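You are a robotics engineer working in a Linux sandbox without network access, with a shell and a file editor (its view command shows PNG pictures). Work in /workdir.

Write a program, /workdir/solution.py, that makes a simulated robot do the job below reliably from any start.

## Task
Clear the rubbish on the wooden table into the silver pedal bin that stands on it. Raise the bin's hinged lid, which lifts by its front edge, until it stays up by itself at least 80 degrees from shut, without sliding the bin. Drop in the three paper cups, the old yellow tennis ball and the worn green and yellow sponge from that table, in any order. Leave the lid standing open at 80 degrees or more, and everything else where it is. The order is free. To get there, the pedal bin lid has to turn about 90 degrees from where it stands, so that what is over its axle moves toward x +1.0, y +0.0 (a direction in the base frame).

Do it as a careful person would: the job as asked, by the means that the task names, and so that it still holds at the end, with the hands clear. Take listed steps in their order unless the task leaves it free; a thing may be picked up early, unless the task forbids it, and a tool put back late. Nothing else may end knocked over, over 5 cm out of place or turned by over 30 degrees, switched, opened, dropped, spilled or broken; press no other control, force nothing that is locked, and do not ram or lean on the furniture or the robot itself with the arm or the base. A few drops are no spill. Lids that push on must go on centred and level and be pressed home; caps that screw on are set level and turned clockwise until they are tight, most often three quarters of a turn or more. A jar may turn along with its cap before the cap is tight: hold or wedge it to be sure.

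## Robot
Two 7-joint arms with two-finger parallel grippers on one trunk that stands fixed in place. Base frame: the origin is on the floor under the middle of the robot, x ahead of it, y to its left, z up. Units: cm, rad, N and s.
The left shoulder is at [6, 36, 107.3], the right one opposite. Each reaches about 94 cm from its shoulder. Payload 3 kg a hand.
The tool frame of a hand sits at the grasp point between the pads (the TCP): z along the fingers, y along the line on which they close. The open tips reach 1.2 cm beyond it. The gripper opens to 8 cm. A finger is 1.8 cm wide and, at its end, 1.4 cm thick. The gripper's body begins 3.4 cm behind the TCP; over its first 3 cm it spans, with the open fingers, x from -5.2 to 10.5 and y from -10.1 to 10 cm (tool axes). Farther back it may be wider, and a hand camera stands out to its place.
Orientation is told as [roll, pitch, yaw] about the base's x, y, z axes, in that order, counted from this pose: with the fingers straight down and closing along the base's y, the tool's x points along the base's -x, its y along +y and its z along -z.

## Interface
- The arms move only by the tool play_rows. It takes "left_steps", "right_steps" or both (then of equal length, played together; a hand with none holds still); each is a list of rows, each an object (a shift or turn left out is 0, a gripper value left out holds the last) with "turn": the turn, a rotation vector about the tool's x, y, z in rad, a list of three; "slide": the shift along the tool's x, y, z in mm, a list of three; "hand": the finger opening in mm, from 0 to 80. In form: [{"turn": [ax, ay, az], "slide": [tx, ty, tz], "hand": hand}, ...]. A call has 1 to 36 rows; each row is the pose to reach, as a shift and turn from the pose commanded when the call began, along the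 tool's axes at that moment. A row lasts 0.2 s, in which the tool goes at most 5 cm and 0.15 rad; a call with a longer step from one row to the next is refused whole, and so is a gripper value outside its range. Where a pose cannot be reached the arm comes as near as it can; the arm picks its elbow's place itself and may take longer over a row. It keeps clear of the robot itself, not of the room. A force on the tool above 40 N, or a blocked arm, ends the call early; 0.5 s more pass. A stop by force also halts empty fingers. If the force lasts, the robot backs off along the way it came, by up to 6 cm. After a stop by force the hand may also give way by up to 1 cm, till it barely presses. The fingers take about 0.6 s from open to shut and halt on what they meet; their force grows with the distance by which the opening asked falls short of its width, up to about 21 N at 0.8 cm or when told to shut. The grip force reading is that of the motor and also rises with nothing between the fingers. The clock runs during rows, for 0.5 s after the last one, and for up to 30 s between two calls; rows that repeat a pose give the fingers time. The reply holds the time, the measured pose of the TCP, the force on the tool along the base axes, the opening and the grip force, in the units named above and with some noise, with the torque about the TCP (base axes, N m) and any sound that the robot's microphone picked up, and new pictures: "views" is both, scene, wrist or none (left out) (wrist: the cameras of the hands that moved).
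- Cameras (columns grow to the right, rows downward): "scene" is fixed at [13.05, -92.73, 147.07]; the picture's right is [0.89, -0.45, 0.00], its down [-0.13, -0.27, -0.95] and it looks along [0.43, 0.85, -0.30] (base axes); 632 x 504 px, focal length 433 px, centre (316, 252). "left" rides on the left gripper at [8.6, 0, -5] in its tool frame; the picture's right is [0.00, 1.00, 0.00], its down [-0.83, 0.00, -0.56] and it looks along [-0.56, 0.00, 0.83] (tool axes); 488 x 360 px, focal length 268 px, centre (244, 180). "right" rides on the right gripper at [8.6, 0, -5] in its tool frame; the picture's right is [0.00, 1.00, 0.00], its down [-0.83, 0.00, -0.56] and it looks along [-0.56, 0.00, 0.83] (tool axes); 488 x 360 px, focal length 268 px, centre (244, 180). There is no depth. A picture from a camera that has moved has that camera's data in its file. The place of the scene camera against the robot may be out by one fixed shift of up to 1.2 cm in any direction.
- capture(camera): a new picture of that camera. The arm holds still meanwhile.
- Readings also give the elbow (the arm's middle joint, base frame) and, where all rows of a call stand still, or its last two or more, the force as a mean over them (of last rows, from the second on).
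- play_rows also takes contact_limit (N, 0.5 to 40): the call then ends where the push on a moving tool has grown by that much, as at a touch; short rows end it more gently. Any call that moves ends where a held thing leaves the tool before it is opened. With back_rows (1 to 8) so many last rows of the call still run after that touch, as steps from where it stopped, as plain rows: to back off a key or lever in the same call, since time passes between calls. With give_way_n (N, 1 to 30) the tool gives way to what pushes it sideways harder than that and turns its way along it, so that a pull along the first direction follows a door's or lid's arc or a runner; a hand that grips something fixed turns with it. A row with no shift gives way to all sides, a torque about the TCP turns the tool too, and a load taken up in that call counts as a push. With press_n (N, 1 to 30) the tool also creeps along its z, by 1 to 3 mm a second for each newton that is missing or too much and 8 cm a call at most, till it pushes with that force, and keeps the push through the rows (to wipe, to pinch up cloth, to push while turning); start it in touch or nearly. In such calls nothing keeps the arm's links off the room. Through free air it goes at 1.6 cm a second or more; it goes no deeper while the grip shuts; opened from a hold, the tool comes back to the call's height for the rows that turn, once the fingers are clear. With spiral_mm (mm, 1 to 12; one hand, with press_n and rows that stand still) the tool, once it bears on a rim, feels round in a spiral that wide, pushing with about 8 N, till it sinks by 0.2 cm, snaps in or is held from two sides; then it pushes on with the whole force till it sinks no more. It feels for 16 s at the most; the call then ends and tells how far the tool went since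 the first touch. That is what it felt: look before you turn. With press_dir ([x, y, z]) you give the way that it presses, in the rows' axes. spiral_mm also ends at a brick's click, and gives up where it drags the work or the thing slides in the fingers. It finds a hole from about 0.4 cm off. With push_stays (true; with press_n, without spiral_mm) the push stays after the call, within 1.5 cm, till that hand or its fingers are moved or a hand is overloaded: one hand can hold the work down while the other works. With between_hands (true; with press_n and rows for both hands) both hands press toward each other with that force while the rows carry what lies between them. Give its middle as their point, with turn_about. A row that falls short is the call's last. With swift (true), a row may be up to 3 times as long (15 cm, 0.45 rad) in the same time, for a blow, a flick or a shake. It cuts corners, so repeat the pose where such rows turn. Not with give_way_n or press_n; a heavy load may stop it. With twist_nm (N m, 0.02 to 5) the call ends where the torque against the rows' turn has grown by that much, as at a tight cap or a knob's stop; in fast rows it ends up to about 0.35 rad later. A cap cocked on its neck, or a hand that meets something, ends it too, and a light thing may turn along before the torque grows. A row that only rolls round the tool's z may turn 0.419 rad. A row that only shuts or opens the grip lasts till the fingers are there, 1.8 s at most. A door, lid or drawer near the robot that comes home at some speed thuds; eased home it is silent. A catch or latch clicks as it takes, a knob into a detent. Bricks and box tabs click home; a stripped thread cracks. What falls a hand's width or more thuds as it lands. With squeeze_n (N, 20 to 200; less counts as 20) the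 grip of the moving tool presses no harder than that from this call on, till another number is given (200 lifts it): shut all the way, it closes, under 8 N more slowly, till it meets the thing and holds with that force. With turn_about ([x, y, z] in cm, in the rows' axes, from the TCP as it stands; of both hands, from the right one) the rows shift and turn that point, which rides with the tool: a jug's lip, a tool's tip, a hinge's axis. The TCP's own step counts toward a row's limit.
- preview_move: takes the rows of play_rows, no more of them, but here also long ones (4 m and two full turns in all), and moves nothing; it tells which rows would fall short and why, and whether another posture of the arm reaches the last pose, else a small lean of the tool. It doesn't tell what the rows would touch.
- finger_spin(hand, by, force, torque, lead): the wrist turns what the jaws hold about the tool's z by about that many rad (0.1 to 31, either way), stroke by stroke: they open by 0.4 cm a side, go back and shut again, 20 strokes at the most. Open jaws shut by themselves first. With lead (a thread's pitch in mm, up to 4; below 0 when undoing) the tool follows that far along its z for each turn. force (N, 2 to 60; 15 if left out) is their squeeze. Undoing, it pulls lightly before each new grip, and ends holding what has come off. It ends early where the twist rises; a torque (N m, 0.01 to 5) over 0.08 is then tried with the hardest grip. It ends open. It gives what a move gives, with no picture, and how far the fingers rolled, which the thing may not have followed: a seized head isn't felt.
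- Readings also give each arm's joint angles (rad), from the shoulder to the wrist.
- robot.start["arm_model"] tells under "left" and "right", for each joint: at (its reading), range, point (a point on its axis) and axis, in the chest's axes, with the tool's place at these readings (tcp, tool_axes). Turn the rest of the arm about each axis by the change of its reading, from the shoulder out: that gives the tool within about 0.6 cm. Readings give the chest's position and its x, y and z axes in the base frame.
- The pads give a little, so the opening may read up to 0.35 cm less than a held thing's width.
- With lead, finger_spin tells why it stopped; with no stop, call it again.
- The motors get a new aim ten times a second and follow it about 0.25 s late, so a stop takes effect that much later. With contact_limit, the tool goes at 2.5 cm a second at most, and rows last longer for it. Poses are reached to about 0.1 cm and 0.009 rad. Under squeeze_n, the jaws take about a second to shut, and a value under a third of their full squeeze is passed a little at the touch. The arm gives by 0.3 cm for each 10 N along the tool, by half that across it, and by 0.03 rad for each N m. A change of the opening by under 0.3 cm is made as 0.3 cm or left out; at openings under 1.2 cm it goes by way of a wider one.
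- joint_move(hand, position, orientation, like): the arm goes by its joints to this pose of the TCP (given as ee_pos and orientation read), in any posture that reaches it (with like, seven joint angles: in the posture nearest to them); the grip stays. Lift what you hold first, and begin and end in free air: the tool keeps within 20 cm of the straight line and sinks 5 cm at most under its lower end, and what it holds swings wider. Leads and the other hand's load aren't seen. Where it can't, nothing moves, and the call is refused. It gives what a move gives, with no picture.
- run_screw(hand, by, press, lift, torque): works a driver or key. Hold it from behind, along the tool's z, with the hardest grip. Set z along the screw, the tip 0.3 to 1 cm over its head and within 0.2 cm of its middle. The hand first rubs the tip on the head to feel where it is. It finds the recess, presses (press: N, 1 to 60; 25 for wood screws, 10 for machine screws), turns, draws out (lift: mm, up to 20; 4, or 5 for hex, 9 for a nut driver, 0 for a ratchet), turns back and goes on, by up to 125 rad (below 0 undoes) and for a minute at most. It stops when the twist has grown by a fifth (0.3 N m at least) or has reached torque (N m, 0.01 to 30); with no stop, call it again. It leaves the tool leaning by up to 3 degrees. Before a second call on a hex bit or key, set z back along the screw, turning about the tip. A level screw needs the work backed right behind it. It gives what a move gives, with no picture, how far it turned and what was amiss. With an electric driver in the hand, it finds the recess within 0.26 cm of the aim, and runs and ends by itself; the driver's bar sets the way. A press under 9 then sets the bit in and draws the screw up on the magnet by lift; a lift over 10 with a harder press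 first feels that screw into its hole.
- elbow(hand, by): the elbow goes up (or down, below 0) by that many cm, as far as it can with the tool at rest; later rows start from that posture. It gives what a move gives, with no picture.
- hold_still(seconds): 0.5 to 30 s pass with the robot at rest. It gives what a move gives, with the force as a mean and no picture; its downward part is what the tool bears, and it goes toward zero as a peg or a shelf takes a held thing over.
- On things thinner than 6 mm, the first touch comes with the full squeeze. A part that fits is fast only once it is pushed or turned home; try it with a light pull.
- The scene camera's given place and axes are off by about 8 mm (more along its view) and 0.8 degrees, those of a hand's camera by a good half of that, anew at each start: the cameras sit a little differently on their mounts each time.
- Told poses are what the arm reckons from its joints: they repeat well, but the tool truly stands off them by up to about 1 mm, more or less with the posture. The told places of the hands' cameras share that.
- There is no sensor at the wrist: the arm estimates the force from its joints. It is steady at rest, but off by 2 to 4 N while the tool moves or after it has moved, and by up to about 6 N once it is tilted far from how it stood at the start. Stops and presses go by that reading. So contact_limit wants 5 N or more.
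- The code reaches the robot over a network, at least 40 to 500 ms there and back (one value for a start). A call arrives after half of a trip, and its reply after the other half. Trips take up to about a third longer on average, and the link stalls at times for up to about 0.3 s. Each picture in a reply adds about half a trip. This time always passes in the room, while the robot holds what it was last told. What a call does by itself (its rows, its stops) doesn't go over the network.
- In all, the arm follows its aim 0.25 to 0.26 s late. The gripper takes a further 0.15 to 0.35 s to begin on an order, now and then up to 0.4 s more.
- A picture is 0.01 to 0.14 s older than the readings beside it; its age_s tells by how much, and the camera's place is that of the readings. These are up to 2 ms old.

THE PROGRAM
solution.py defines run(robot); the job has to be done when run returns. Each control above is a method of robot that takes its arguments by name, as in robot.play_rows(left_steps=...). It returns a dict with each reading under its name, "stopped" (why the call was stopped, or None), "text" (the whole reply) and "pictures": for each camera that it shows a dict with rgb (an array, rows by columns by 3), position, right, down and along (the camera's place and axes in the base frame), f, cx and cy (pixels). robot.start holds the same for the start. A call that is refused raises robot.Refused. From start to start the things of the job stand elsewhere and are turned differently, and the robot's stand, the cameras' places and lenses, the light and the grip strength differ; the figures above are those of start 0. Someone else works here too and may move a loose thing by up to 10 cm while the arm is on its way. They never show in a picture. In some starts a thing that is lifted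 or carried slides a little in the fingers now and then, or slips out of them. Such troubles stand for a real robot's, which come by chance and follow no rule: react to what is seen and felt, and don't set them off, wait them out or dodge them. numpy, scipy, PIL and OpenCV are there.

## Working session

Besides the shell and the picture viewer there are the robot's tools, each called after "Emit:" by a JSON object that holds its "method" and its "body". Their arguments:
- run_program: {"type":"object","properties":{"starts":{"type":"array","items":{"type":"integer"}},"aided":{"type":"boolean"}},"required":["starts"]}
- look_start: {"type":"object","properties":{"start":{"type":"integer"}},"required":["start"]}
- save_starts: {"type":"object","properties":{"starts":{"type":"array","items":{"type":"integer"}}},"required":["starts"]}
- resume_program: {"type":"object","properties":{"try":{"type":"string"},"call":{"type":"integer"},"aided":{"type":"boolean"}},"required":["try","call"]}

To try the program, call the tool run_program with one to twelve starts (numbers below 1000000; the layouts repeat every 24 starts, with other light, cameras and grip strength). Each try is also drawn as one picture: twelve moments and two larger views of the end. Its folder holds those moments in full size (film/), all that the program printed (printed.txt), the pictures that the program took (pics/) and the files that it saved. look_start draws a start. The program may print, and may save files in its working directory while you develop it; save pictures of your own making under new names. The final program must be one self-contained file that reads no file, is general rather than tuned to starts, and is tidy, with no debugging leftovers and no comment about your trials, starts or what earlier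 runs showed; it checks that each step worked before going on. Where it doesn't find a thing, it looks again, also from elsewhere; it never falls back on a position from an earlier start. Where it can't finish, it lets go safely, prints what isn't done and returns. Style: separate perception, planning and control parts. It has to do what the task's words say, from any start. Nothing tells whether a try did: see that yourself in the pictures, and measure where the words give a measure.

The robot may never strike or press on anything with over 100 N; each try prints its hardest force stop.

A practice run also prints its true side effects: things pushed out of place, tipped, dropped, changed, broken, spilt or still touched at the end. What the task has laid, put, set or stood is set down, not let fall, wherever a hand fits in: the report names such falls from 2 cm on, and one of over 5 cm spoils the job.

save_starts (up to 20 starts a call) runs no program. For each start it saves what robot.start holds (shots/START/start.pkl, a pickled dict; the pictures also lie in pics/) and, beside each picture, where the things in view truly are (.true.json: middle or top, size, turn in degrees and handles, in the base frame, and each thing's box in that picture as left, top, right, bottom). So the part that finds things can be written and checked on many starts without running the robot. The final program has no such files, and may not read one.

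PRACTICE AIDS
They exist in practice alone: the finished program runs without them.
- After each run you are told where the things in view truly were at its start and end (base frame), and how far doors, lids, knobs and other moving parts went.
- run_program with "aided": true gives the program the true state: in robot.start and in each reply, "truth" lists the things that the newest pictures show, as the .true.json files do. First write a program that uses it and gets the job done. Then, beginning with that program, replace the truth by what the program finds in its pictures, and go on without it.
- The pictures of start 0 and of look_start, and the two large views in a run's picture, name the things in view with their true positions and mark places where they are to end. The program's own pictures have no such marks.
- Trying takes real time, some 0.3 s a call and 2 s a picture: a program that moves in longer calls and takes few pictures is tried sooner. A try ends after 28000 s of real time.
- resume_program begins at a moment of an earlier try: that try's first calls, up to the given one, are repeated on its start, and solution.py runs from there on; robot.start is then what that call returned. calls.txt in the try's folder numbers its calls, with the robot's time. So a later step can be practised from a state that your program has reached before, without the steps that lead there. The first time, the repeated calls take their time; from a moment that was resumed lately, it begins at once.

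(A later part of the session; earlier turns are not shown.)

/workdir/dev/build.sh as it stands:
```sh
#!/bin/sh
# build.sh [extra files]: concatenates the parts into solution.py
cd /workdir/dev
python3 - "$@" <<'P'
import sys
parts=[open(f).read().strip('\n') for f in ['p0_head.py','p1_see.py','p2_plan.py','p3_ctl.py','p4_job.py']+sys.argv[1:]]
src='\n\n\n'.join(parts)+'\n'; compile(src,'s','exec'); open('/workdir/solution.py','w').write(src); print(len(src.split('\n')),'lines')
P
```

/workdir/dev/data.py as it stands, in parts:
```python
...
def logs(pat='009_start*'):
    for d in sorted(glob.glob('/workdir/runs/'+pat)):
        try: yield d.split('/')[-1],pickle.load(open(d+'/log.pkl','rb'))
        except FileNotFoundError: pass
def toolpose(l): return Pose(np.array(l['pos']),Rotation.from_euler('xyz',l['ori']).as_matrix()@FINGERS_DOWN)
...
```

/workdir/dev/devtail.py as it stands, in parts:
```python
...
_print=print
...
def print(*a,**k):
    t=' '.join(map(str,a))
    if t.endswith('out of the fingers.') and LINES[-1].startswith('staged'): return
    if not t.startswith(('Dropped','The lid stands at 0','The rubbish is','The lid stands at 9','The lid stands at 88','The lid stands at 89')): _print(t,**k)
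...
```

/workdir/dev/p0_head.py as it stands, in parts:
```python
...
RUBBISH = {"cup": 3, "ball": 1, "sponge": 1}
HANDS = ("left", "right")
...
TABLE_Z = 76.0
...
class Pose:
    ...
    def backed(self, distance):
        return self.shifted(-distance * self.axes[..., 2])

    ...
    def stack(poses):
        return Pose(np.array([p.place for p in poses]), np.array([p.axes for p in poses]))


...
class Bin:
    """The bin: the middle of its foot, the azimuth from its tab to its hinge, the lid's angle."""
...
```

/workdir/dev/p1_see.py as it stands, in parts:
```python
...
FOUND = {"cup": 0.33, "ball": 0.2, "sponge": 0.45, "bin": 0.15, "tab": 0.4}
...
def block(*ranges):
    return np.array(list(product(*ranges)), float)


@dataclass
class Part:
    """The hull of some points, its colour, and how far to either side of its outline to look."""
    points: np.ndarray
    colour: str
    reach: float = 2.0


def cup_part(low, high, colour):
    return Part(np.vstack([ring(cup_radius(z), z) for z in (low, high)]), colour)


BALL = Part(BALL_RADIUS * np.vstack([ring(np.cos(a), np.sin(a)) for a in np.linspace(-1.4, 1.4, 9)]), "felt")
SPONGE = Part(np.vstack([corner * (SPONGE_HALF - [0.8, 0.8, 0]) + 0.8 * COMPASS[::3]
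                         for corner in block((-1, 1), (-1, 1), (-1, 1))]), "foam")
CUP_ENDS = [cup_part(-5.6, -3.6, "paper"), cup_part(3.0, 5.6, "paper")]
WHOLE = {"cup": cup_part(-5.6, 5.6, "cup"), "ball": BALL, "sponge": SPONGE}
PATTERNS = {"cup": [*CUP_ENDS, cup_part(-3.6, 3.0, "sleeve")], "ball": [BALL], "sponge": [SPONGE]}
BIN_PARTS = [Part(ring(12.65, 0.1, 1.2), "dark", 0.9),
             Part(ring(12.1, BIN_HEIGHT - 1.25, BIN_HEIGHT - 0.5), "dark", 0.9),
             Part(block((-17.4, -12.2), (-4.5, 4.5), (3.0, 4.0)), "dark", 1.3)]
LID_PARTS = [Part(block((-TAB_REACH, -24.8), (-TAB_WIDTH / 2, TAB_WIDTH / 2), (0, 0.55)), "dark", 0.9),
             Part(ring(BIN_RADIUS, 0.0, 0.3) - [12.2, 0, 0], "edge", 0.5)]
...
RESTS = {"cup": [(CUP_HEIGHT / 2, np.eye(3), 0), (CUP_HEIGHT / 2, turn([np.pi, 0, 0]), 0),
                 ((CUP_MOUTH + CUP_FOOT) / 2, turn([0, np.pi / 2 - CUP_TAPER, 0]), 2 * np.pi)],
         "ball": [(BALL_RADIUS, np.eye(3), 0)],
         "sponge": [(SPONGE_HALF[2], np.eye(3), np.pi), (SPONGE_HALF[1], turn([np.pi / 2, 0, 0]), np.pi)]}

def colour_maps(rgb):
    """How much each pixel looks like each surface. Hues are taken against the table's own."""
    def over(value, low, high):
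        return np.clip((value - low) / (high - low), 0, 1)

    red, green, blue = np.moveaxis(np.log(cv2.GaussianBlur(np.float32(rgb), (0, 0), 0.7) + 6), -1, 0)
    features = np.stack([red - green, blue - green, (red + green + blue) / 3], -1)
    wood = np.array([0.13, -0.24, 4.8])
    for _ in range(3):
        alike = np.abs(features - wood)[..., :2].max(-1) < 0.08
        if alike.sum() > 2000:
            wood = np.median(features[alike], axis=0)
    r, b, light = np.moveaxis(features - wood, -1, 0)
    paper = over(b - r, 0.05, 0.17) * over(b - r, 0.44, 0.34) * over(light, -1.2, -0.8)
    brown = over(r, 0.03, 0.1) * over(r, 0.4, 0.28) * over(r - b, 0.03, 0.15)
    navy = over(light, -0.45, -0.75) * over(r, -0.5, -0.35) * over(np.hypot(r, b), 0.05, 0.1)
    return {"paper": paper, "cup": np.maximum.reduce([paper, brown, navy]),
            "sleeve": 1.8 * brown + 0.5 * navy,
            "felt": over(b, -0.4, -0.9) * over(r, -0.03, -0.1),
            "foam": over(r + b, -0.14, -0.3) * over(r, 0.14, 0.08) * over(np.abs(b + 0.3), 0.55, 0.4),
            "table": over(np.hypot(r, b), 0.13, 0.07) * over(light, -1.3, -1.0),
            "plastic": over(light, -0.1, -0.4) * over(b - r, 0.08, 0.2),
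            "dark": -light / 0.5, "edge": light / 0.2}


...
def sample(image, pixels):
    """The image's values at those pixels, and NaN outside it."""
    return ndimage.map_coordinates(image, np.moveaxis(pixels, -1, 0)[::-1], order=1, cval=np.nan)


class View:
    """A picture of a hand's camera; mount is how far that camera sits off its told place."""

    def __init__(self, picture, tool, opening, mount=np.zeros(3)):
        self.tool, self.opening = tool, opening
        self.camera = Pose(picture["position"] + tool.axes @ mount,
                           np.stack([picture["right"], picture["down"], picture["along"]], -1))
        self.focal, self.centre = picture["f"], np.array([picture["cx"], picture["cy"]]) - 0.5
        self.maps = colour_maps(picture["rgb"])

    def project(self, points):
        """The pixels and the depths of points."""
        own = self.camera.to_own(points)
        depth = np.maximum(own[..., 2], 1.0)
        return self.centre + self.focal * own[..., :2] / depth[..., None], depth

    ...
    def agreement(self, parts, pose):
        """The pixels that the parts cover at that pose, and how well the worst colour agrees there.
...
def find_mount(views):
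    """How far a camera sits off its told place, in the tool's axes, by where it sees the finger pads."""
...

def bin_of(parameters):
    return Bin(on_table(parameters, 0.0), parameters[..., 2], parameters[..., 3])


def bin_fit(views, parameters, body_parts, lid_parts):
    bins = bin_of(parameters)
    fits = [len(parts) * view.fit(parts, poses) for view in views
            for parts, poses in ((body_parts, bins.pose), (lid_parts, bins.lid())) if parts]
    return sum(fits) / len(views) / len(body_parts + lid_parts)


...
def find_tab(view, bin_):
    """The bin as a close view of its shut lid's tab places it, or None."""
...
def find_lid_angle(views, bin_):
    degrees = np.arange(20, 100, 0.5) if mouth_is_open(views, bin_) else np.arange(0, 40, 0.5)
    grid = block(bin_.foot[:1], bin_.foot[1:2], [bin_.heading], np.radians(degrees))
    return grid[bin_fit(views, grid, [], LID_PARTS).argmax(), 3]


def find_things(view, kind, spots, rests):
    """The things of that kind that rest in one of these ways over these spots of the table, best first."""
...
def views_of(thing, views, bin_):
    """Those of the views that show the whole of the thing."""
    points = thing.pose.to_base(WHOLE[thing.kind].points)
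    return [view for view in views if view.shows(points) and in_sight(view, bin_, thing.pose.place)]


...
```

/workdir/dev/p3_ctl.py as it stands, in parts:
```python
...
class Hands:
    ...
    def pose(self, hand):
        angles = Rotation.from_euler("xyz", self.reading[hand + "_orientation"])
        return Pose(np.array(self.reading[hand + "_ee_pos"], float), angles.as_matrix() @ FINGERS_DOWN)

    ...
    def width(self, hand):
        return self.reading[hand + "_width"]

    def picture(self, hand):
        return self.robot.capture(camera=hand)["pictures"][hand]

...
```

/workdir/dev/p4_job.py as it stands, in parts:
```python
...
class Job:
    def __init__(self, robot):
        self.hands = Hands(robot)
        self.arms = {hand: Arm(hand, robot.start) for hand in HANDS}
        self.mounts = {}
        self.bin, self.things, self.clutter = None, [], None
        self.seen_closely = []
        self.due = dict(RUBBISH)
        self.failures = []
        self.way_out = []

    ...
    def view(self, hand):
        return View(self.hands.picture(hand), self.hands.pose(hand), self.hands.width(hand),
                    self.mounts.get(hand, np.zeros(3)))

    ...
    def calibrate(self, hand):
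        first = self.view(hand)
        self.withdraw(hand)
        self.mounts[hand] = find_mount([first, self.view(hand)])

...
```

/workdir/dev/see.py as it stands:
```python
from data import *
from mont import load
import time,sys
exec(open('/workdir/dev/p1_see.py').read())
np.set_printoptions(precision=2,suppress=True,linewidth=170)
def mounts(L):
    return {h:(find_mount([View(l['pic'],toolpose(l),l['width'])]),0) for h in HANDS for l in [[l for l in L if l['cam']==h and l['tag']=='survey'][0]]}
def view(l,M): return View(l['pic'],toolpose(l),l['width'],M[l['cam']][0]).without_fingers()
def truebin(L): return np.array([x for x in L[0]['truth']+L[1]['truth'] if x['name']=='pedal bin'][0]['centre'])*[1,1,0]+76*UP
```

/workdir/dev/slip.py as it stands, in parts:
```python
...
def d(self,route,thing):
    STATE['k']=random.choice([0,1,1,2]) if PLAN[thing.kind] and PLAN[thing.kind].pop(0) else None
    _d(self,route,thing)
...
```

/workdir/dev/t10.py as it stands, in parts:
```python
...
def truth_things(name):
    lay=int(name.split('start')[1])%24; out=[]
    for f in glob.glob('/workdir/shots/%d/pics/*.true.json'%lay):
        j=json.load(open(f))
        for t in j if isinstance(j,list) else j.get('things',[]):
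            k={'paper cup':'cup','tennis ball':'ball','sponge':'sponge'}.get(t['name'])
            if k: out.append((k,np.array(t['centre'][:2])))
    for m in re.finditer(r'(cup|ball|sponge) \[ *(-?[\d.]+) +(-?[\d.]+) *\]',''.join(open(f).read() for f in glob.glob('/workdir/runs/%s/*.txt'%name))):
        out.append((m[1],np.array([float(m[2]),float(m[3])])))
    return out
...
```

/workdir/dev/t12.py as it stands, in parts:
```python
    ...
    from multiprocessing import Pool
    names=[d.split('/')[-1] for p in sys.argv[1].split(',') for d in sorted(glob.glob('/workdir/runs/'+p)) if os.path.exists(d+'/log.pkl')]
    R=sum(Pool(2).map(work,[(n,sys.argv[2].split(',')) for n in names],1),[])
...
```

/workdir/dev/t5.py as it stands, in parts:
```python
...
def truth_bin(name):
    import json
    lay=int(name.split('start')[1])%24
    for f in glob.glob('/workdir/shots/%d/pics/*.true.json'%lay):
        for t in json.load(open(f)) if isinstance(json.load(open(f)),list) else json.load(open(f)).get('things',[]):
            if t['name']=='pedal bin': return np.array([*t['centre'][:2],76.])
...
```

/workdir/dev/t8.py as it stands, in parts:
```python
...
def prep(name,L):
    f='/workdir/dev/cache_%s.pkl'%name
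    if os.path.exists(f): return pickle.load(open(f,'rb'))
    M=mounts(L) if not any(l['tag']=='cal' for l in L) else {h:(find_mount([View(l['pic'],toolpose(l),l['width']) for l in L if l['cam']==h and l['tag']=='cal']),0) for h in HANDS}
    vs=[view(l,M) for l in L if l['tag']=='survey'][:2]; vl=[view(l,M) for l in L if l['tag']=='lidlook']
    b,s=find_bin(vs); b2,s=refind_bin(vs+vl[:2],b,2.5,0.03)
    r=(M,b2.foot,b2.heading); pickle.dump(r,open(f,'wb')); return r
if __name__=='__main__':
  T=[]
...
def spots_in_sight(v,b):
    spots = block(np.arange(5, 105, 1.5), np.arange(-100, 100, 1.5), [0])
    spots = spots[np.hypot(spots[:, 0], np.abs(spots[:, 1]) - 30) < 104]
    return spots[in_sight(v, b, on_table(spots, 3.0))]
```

```bash
cd /workdir/dev; python3 - <<'P'
s=open('p1_see.py').read()
a=s.index('def colour_maps'); b=s.index('    r, b, light = np.moveaxis(features - wood')
s=s[:a]+'''@dataclass
class Calibration:
    """How far a camera sits off its told place, in the tool's axes, and the table's colour as it sees it."""
    mount: tuple = (0.0, 0.0, 0.0)
    wood: tuple = (0.13, -0.24, 4.8)


def colours_of(rgb):
    """Each pixel's redness and blueness against its green, and its lightness, as logarithms."""
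    red, green, blue = np.moveaxis(np.log(cv2.GaussianBlur(np.float32(rgb), (0, 0), 0.7) + 6), -1, 0)
    return np.stack([red - green, blue - green, (red + green + blue) / 3], -1)


def colour_maps(colours, wood):
    """How much each pixel looks like each surface. Colours are taken against the table's own."""
    def over(value, low, high):
        return np.clip((value - low) / (high - low), 0, 1)

    alike = np.abs(colours - wood)[..., :2].max(-1) < 0.06
    if alike.sum() > 2000:
        wood = np.median(colours[alike], axis=0)
'''+s[b:].replace('features - wood','colours - wood')
s=s.replace('''    """A picture of a hand's camera; mount is how far that camera sits off its told place."""

    def __init__(self, picture, tool, opening, mount=np.zeros(3)):''','''    """A picture of a hand's camera."""

    def __init__(self, picture, tool, opening, calibration):''')
s=s.replace('tool.axes @ mount,','tool.axes @ calibration.mount,')
s=s.replace('''        self.maps = colour_maps(picture["rgb"])''','''        self.colours = colours_of(picture["rgb"])
        self.maps = colour_maps(self.colours, calibration.wood)''')
s=s.replace('''def bin_of(parameters):''','''def find_wood(view):
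    """The table's colour, from a view that shows much of it."""
    pixels = view.project(block(np.arange(25, 85), np.arange(-60, 60), [TABLE_Z]))[0]
    return np.nanmedian([sample(plane, pixels) for plane in np.moveaxis(view.colours, -1, 0)], axis=1)


def bin_of(parameters):''')
open('p1_see.py','w').write(s)
s=open('p4_job.py').read()
s=s.replace('self.mounts = {}','self.calibrations = {hand: Calibration() for hand in HANDS}')
s=s.replace('''        return View(self.hands.picture(hand), self.hands.pose(hand), self.hands.width(hand),
                    self.mounts.get(hand, np.zeros(3)))''','''        return View(self.hands.picture(hand), self.hands.pose(hand), self.hands.width(hand),
                    self.calibrations[hand])''')
s=s.replace('''        self.mounts[hand] = find_mount([first, self.view(hand)])''','''        second = self.view(hand)
        self.calibrations[hand] = Calibration(find_mount([first, second]), find_wood(second))''')
open('p4_job.py','w').write(s)
s=open('see.py').read()
s=s.replace("View(l['pic'],toolpose(l),l['width'])])","View(l['pic'],toolpose(l),l['width'],Calibration())])").replace("M[l['cam']][0]).without","Calibration(*M[l['cam']])).without")
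open('see.py','w').write(s)
s=open('t8.py').read()
s=s.replace("cache_%s","cache2_%s").replace("View(l['pic'],toolpose(l),l['width']) for","View(l['pic'],toolpose(l),l['width'],Calibration()) for")
s=s.replace("    vs=[view(l,M) for l in L if l['tag']=='survey'][:2]; vl","    M={h:(M[h][0],find_wood(View(l['pic'],toolpose(l),l['width'],Calibration()))) for h in HANDS for l in [[l for l in L if l['cam']==h and l['tag']=='survey'][0]]}\n    vs=[view(l,M) for l in L if l['tag']=='survey'][:2]; vl")
open('t8.py','w').write(s)
P
rm -f cache_*.pkl
cat > t16.py <<'P'
# whole-perception regression: wood, bin, tab, lid angle, survey margins, close looks
from t8 import *
from t10 import truth_things
KIND={'paper cup':'cup','tennis ball':'ball','sponge':'sponge'}
TH=dict(FOUND)
def work(name):
    name,L=next(logs(name)); M,foot,hd=prep(name,L); b=Bin(foot,hd); tb=truth_bin(name); o=name[:3]+name[9:]
    o+=' wood %s %s'%(M['left'][1][:2],M['right'][1][:2])
    if tb is not None: o+=' bin %.1f %.1f°'%(np.linalg.norm(foot-tb),np.degrees(hd))
    for k in FOUND: FOUND[k]=0.1
    for l in [l for l in L if l['tag']=='overtab'][:1]:
        v=view(l,M); t=find_tab(v,b)
        o+=' tab %s %.2f'%((t.foot-tb)[:2].round(1) if tb is not None else '',bin_fit([v],np.array([*t.foot[:2],t.heading,0]),[],[replace(LID_PARTS[0],colour='plastic')]))
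    LL=[l for l in L if l['tag']=='lidlook']
    o+=' lid %s'%[round(np.degrees(find_lid_angle([view(l,M) for l in LL[i:i+2]],b))) for i in range(0,len(LL),2)]
    tt=truth_things(name)+[(KIND[t['name']],np.array(t['centre'][:2])) for l in L for t in l['truth'] or [] if t['name'] in KIND]
    S=[l for l in L if l['tag']=='survey']; S=S[2:4]+S[-2:]; res={k:([],[]) for k in RUBBISH}
    for l in S:
        v=view(l,M); sp=spots_in_sight(v,b)
        for k in RUBBISH:
            for f in find_things(v,k,sp,RESTS[k]):
                if views_of(f,[v],b): res[k][any(kk==k and np.linalg.norm(p-f.pose.place[:2])<3 for kk,p in tt)].append((round(f.score,2),l['n']))
    for k in RUBBISH: o+=' %s %s/%s'%(k[0],*['%.2f'%x[0] if x else '-' for x in (min(res[k][1],default=None),max(res[k][0],default=None))])
    return o
if __name__=='__main__':
    from multiprocessing import Pool
    names=[d.split('/')[-1] for p in sys.argv[1].split(',') for d in sorted(glob.glob('/workdir/runs/'+p)) if os.path.exists(d+'/log.pkl')]
    for o in Pool(2).imap(work,names): print(o,flush=True)
P
time OMP_NUM_THREADS=1 python3 t16.py '011_*,015_*,016_*,020_*'
```

```text
0111 wood [ 0.18 -0.28] [ 0.17 -0.22] bin 0.6 -0.6° tab [ 0.4 -0.1] 0.79 lid [0, 90, 90] c 0.40/0.26 b 0.21/- s 0.92/-
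01112 wood [ 0.15 -0.25] [ 0.1  -0.22] bin 0.5 0.8° tab [0.3 0.1] 0.74 lid [0, 90, 90] c 0.59/0.24 b 0.65/- s 0.94/-
01113 wood [ 0.07 -0.24] [ 0.13 -0.26] bin 0.5 -0.9° tab [ 0.2 -0. ] 0.79 lid [0, 0, 89, 90] c 0.55/0.23 b 0.65/- s 0.89/-
01114 wood [ 0.1  -0.22] [ 0.1  -0.22] bin 0.2 -0.3° tab [0.3 0.1] 0.82 lid [0, 88, 89] c 0.56/0.27 b 0.19/- s 0.81/0.10
01115 wood [ 0.16 -0.27] [ 0.12 -0.24] bin 0.9 -0.0° tab [-0.1  0.2] 0.66 lid [0, 91, 92] c 0.69/0.26 b 0.62/- s 0.84/0.10
01118 wood [ 0.11 -0.25] [ 0.15 -0.24] bin 0.1 0.1° tab [0.  0.2] 0.76 lid [0, 88, 88] c 0.70/0.29 b 0.63/- s -/0.13
0151 wood [ 0.18 -0.28] [ 0.17 -0.22] bin 0.7 -0.5° tab [ 0.5 -0.1] 0.81 lid [0, 90, 90] c 0.38/0.26 b 0.20/- s 0.91/-
01511 wood [ 0.15 -0.27] [ 0.17 -0.27] bin 0.3 -0.5° tab [0.  0.1] 0.74 lid [0, 90, 90] c 0.50/0.23 b 0.76/- s 0.92/-
01516 wood [ 0.13 -0.19] [ 0.15 -0.23] bin 0.0 1.0° tab [-0.1  0.2] 0.78 lid [0, 90, 90] c 0.59/0.24 b 0.38/- s 0.89/0.13
01517 wood [ 0.07 -0.15] [ 0.08 -0.15] bin 0.1 0.1° tab [-0.2 -0.6] 0.70 lid [0, 88, 88] c 0.48/0.28 b 0.71/- s 0.86/-
01518 wood [ 0.11 -0.25] [ 0.15 -0.24] bin 0.2 0.0° tab [0.1 0.2] 0.75 lid [0, 86, 86] c 0.71/0.29 b 0.61/- s -/0.12
01519 wood [ 0.04 -0.19] [ 0.11 -0.23] bin 0.3 -0.4° tab [-0.1  0.1] 0.80 lid [0, 90, 90] c 0.57/0.22 b 0.57/- s 0.92/0.13
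01537 wood [ 0.16 -0.24] [ 0.14 -0.21] bin 0.4 -0.5° tab [ 0.4 -0.2] 0.73 lid [0, 90, 92] c 0.50/0.24 b 0.60/- s 0.84/0.12
0156 wood [ 0.05 -0.19] [ 0.09 -0.18] bin 0.3 0.5° tab [0.1 0.2] 0.79 lid [0, 90, 90] c 0.52/0.29 b 0.61/- s 0.94/0.11
01626 wood [ 0.12 -0.23] [ 0.12 -0.24] bin 0.2 0.5° tab [0.3 0. ] 0.74 lid [0, 89, 89] c 0.54/0.26 b 0.69/- s 0.88/0.11
01627 wood [ 0.08 -0.21] [ 0.09 -0.21] bin 0.1 0.4° tab [0.  0.2] 0.79 lid [0, 89, 90] c 0.53/0.21 b 0.58/- s 0.89/0.12
01628 wood [ 0.11 -0.2 ] [ 0.12 -0.2 ] bin 0.6 0.3° tab [-0.1  0.2] 0.81 lid [0, 90, 90] c 0.46/0.27 b 0.55/- s 0.93/0.16
01629 wood [ 0.14 -0.26] [ 0.14 -0.26] bin 0.4 0.5° tab [0.3 0.2] 0.81 lid [0, 89, 90] c 0.58/0.22 b 0.59/- s 0.85/0.15
01631 wood [ 0.12 -0.22] [ 0.06 -0.18] bin 0.3 1.5° tab [0.1 0.4] 0.78 lid [0, 90, 90] c 0.46/0.30 b 0.56/- s 0.52/0.16
01632 wood [ 0.17 -0.23] [ 0.1  -0.16] bin 0.4 0.4° tab [0.1 0.3] 0.81 lid [0, 89, 89] c 0.62/0.26 b 0.42/- s 0.88/-
02048 wood [ 0.13 -0.22] [ 0.13 -0.21] bin 0.4 0.4° tab [0.3 0.3] 0.79 lid [0, 91, 90] c 0.61/0.23 b 0.52/- s 0.88/0.19
02049 wood [ 0.11 -0.24] [ 0.11 -0.22] bin 0.4 0.2° tab [-0.2  0.3] 0.77 lid [0, 88, 88] c 0.47/0.30 b 0.21/- s 0.92/-
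02054 wood [ 0.13 -0.25] [ 0.13 -0.23] bin 0.5 0.4° tab [0.2 0.2] 0.80 lid [0, 89, 90] c 0.66/0.29 b 0.61/- s 0.89/0.13
02057 wood [ 0.07 -0.19] [ 0.08 -0.2 ] bin 0.2 0.2° tab [0.2 0.1] 0.80 lid [0, 90, 91] c 0.57/0.27 b 0.43/- s 0.90/0.11
02058 wood [ 0.09 -0.21] [ 0.11 -0.23] bin 0.1 0.1° tab [0.  0.1] 0.78 lid [0, 90, 90] c 0.58/0.21 b 0.57/- s 0.84/0.15
02059 wood [ 0.06 -0.21] [ 0.09 -0.22] bin 0.2 -2.4° tab [-0.  -0.3] 0.75 lid [0, 88, 89] c 0.47/0.24 b 0.73/- s 0.92/-
02060 wood [ 0.23 -0.27] [ 0.12 -0.22] bin 0.8 -0.1° tab [ 0.  -0.1] 0.75 lid [0, 92, 93] c 0.52/0.24 b 0.64/- s 0.96/-
02061 wood [ 0.14 -0.25] [ 0.16 -0.26] bin 0.8 -2.3° tab [ 0.3 -0.3] 0.79 lid [0, 93, 93] c 0.41/0.22 b 0.58/- s 0.89/-
real	3m4.862s
user	5m55.098s
sys	0m8.731s
```

```bash
cd /workdir/dev; cat > t17.py <<'P'
from t16 import *
def work(name):
    name,L=next(logs(name)); M,foot,hd=prep(name,L); b=Bin(foot,hd); out=[]
    FOUND['cup']=0.2
    tt=truth_things(name)+[(KIND[t['name']],np.array(t['centre'][:2])) for l in L for t in l['truth'] or [] if t['name'] in KIND]
    S=[l for l in L if l['tag']=='survey']; S=S[2:4]+S[-2:]+[l for l in L if l['tag']=='wide'][:6]
    for l in S:
        v=view(l,M)
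        for f in find_things(v,'cup',spots_in_sight(v,b),RESTS['cup']):
            if views_of(f,[v],b):
                ok=any(kk=='cup' and np.linalg.norm(p-f.pose.place[:2])<4 for kk,p in tt)
                out.append((ok,round(float(f.score),2),round(f.pose.axes[2,2]),name[:3]+name[9:],l['n'],l['tag'][0],f.pose.place[:2].round().astype(int).tolist(),round(float(v.agreement(PATTERNS['cup'],f.pose)[1]),2)))
    return out
from multiprocessing import Pool
names=[d.split('/')[-1] for p in sys.argv[1].split(',') for d in sorted(glob.glob('/workdir/runs/'+p)) if os.path.exists(d+'/log.pkl')]
R=sum(Pool(2).map(work,names,1),[])
print('false',*sorted([r[1:] for r in R if not r[0]],reverse=True)[:16],sep='\n  ')
print('true',*sorted([r[1:] for r in R if r[0]])[:14],sep='\n  ')
P
time OMP_NUM_THREADS=1 python3 t17.py '015_*,016_*,020_*'
```

```text
false
  (0.41, 1, '02058', 65, 'w', [53, -47], 0.95)
  (0.41, 1, '01631', 227, 'w', [53, -47], 0.94)
  (0.37, 1, '02059', 68, 'w', [52, -47], 0.9)
  (0.34, 1, '01518', 126, 'w', [46, 16], 0.67)
  (0.3, 0, '02049', 18, 's', [83, -66], 0.45)
  (0.29, 1, '02049', 53, 'w', [50, 11], 0.61)
  (0.29, 1, '01626', 253, 'w', [45, -16], 0.58)
  (0.29, 0, '02057', 66, 'w', [88, -71], 0.46)
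  (0.29, 0, '02054', 238, 's', [89, -67], 0.44)
  (0.29, 0, '02054', 63, 'w', [89, -67], 0.44)
  (0.29, 0, '02054', 18, 's', [89, -67], 0.44)
  (0.29, 0, '02049', 62, 'w', [83, -66], 0.44)
  (0.29, 0, '0156', 18, 's', [88, -66], 0.45)
  (0.29, 0, '01518', 18, 's', [78, -61], 0.43)
  (0.28, 1, '02060', 68, 'w', [59, -41], 0.69)
  (0.28, 0, '01631', 220, 'w', [43, -2], 0.57)
true
  (0.3, 1, '01631', 347, 's', [37, 4], 0.53)
  (0.34, 0, '01631', 220, 'w', [36, 6], 0.69)
  (0.34, 1, '02059', 68, 'w', [51, -25], 0.56)
  (0.38, 1, '0151', 17, 's', [72, -19], 0.86)
  (0.39, 1, '02061', 64, 'w', [62, -26], 0.6)
  (0.39, 1, '02061', 66, 'w', [62, -26], 0.52)
  (0.41, 1, '01631', 223, 'w', [37, 5], 0.61)
  (0.41, 1, '02061', 18, 's', [62, -26], 0.61)
  (0.42, -1, '01631', 216, 'w', [37, 5], 0.84)
  (0.43, 1, '02054', 58, 'w', [61, -12], 0.78)
  (0.46, 0, '01631', 346, 's', [37, 6], 0.73)
  (0.46, 1, '01628', 17, 's', [52, 35], 0.63)
  (0.47, 1, '02048', 64, 'w', [66, -37], 0.67)
  (0.47, 1, '02049', 17, 's', [71, -19], 0.92)
real	3m13.535s
user	6m4.442s
sys	0m6.919s
```

```bash
cd /workdir/dev; cat > lidcut.py <<'P'
_rl=Job.raise_lid
CUT={'done':False}
def rl(self,route):
    if not CUT['done']:
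        CUT['done']=True
        k={60:8,65:12,70:14,75:15}[int(round(self.bin.foot[0]/5)*5)]
        st=route.stations; route=replace(route,stations=st[:3+k]+[st[2+k].backed(14),st[-1]]); _print('cut at',89*(k-1)/15)
    _rl(self,route)
Job.raise_lid=rl
Job.clear_table=lambda self:None
print=_print
P
./build.sh devtail.py lidcut.py
```

```text
1368 lines
```

Emit:
{"method": "run_program", "body": {"starts": [50,51,53,72], "aided": true}}

```text
start 50: the program ran to its end; ended at 116 s after 55 calls; force stops 0; side effects: none; picture: runs/021_start50/film.png
truly, at the start (base frame, cm): pedal bin lid middle [59.9, -15.0, 112.3], turned to -0.0 degrees (shut 0.0, open 94.0); paper cup middle [51.0, -34.0, 81.6], turned -11.0 degrees; pedal bin middle [60.0, -15.0, 93.2], turned -90.0 degrees; paper cup middle [49.3, 12.9, 81.6], turned -114.0 degrees; paper cup middle [84.0, -34.6, 81.6], turned -9.0 degrees; tennis ball middle [72.4, 7.6, 79.3], turned -105.0 degrees; sponge middle [32.9, 12.4, 77.6]
truly, at the end (base frame, cm): pedal bin lid middle [73.8, -15.0, 123.5], turned to 89.4 degrees (shut 0.0, open 94.0); paper cup middle [51.0, -34.0, 81.6], turned -11.0 degrees; pedal bin middle [60.0, -15.0, 93.2], turned -90.0 degrees; paper cup middle [49.3, 12.9, 81.6], turned -114.0 degrees; paper cup middle [84.0, -34.6, 81.6], turned -9.0 degrees; tennis ball middle [72.4, 7.6, 79.3], turned -105.0 degrees; sponge middle [32.9, 12.4, 77.6]
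truly, parts that move: pedal bin lid turns from 0 (shut) to 94 (open) degrees: -0 at the start, -0 to 89.4 on the way, 89.4 at the end; pedal turns from 0 (shut) to 6 (open) degrees: -0 at the start, -0 to -0 on the way, -0 at the end
The lid stands at 0 degrees.
cut at 41.53333333333333
The lid stands at 0 degrees.
The lid stands at 88 degrees.
The lid stands at 88 degrees.
Not done: a sponge is still on the table; a cup is still on the table; a cup is still on the table; a cup is still on the table; a ball is still on the table.

start 51: the program ran to its end; ended at 131 s after 55 calls; force stops 0; side effects: none; picture: runs/021_start51/film.png
truly, at the start (base frame, cm): pedal bin lid middle [64.9, -5.0, 112.3], turned to -0.0 degrees (shut 0.0, open 94.0); paper cup middle [50.8, -29.8, 81.6], turned -111.0 degrees; pedal bin middle [65.0, -5.0, 93.2], turned -90.0 degrees; paper cup middle [51.3, 20.8, 81.6], turned -161.0 degrees; paper cup middle [84.8, -32.5, 81.6], turned -25.0 degrees; tennis ball middle [66.3, 27.5, 79.3], turned -3.0 degrees; sponge middle [33.7, 2.9, 77.6]
truly, at the end (base frame, cm): pedal bin lid middle [78.8, -5.0, 123.5], turned to 89.5 degrees (shut 0.0, open 94.0); paper cup middle [50.8, -29.8, 81.6], turned -111.0 degrees; pedal bin middle [65.0, -5.0, 93.2], turned -90.0 degrees; paper cup middle [51.3, 20.8, 81.6], turned -161.0 degrees; paper cup middle [84.8, -32.5, 81.6], turned -25.0 degrees; tennis ball middle [66.3, 27.5, 79.3], turned -3.0 degrees; sponge middle [33.7, 2.9, 77.6]
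truly, parts that move: pedal bin lid turns from 0 (shut) to 94 (open) degrees: -0 at the start, -0 to 89.5 on the way, 89.5 at the end; pedal turns from 0 (shut) to 6 (open) degrees: -0 at the start, -0 to -0 on the way, -0 at the end; table box left latch turns from 0 (shut) to 150 (open) degrees: 148 at the start, 148 to 148 on the way, 148 at the end
The lid stands at 0 degrees.
cut at 65.26666666666667
The lid stands at 0 degrees.
The lid stands at 88 degrees.
The lid stands at 89 degrees.
Not done: a sponge is still on the table; a cup is still on the table; a cup is still on the table; a ball is still on the table; a cup is still on the table.

start 53: the program ran to its end; ended at 124 s after 55 calls; force stops 0; side effects: none; picture: runs/021_start53/film.png
truly, at the start (base frame, cm): pedal bin lid middle [69.9, -5.0, 112.3], turned to -0.0 degrees (shut 0.0, open 94.0); paper cup middle [56.7, -30.5, 81.6], turned -176.0 degrees; pedal bin middle [70.0, -5.0, 93.2], turned -90.0 degrees; paper cup middle [61.2, 23.6, 81.6], turned 20.0 degrees; paper cup middle [85.6, -32.6, 81.6], turned -120.0 degrees; tennis ball middle [87.4, 16.1, 79.3], turned -64.0 degrees; sponge middle [38.2, -9.7, 77.6]
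truly, at the end (base frame, cm): pedal bin lid middle [83.7, -5.0, 123.5], turned to 89.0 degrees (shut 0.0, open 94.0); paper cup middle [56.7, -30.5, 81.6], turned -176.0 degrees; pedal bin middle [70.0, -5.0, 93.2], turned -90.0 degrees; paper cup middle [61.2, 23.6, 81.6], turned 20.0 degrees; paper cup middle [85.6, -32.6, 81.6], turned -120.0 degrees; tennis ball middle [87.4, 16.1, 79.3], turned -64.0 degrees; sponge middle [38.2, -9.7, 77.6]
truly, parts that move: pedal bin lid turns from 0 (shut) to 94 (open) degrees: -0 at the start, -0 to 89 on the way, 89 at the end; pedal turns from 0 (shut) to 6 (open) degrees: -0 at the start, -0 to -0 on the way, -0 at the end
The lid stands at 0 degrees.
cut at 77.13333333333334
The lid stands at 76 degrees.
The lid stands at 88 degrees.
The lid stands at 88 degrees.
Not done: a sponge is still on the table; a cup is still on the table; a cup is still on the table; a cup is still on the table; a ball is still on the table.

start 72: the program ran to its end; ended at 72 s after 39 calls; force stops 0; side effects: none; picture: runs/021_start72/film.png
truly, at the start (base frame, cm): pedal bin lid middle [74.9, -10.0, 112.3], turned to -0.0 degrees (shut 0.0, open 94.0); paper cup middle [65.1, -37.1, 81.6], turned -116.0 degrees; pedal bin middle [75.0, -10.0, 93.2], turned -90.0 degrees; paper cup middle [60.1, 23.6, 81.6], turned 112.0 degrees; paper cup middle [79.7, -35.8, 81.6], turned -142.0 degrees; tennis ball middle [78.4, 22.4, 79.3], turned 37.0 degrees; sponge middle [47.1, 26.5, 77.6]
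truly, at the end (base frame, cm): pedal bin lid middle [87.6, -10.0, 123.6], turned to 83.8 degrees (shut 0.0, open 94.0); paper cup middle [65.1, -37.1, 81.6], turned -116.0 degrees; pedal bin middle [75.0, -10.0, 93.2], turned -90.0 degrees; paper cup middle [60.1, 23.6, 81.6], turned 112.0 degrees; paper cup middle [79.7, -35.8, 81.6], turned -142.0 degrees; tennis ball middle [78.4, 22.4, 79.3], turned 37.0 degrees; sponge middle [47.1, 26.5, 77.6]
truly, parts that move: pedal bin lid turns from 0 (shut) to 94 (open) degrees: -0 at the start, -0 to 83.8 on the way, 83.8 at the end; pedal turns from 0 (shut) to 6 (open) degrees: -0 at the start, -0 to -0 on the way, -0 at the end; table box left latch turns from 0 (shut) to 150 (open) degrees: 148 at the start, 148 to 148 on the way, 148 at the end
The lid stands at 0 degrees.
cut at 83.06666666666666
The lid stands at 84 degrees.
The lid stands at 84 degrees.
Not done: a sponge is still on the table; a cup is still on the table; a cup is still on the table; a cup is still on the table; a ball is still on the table.
```

```bash
cd /workdir/dev; ./build.sh devtail.py
```

```text
1355 lines
```

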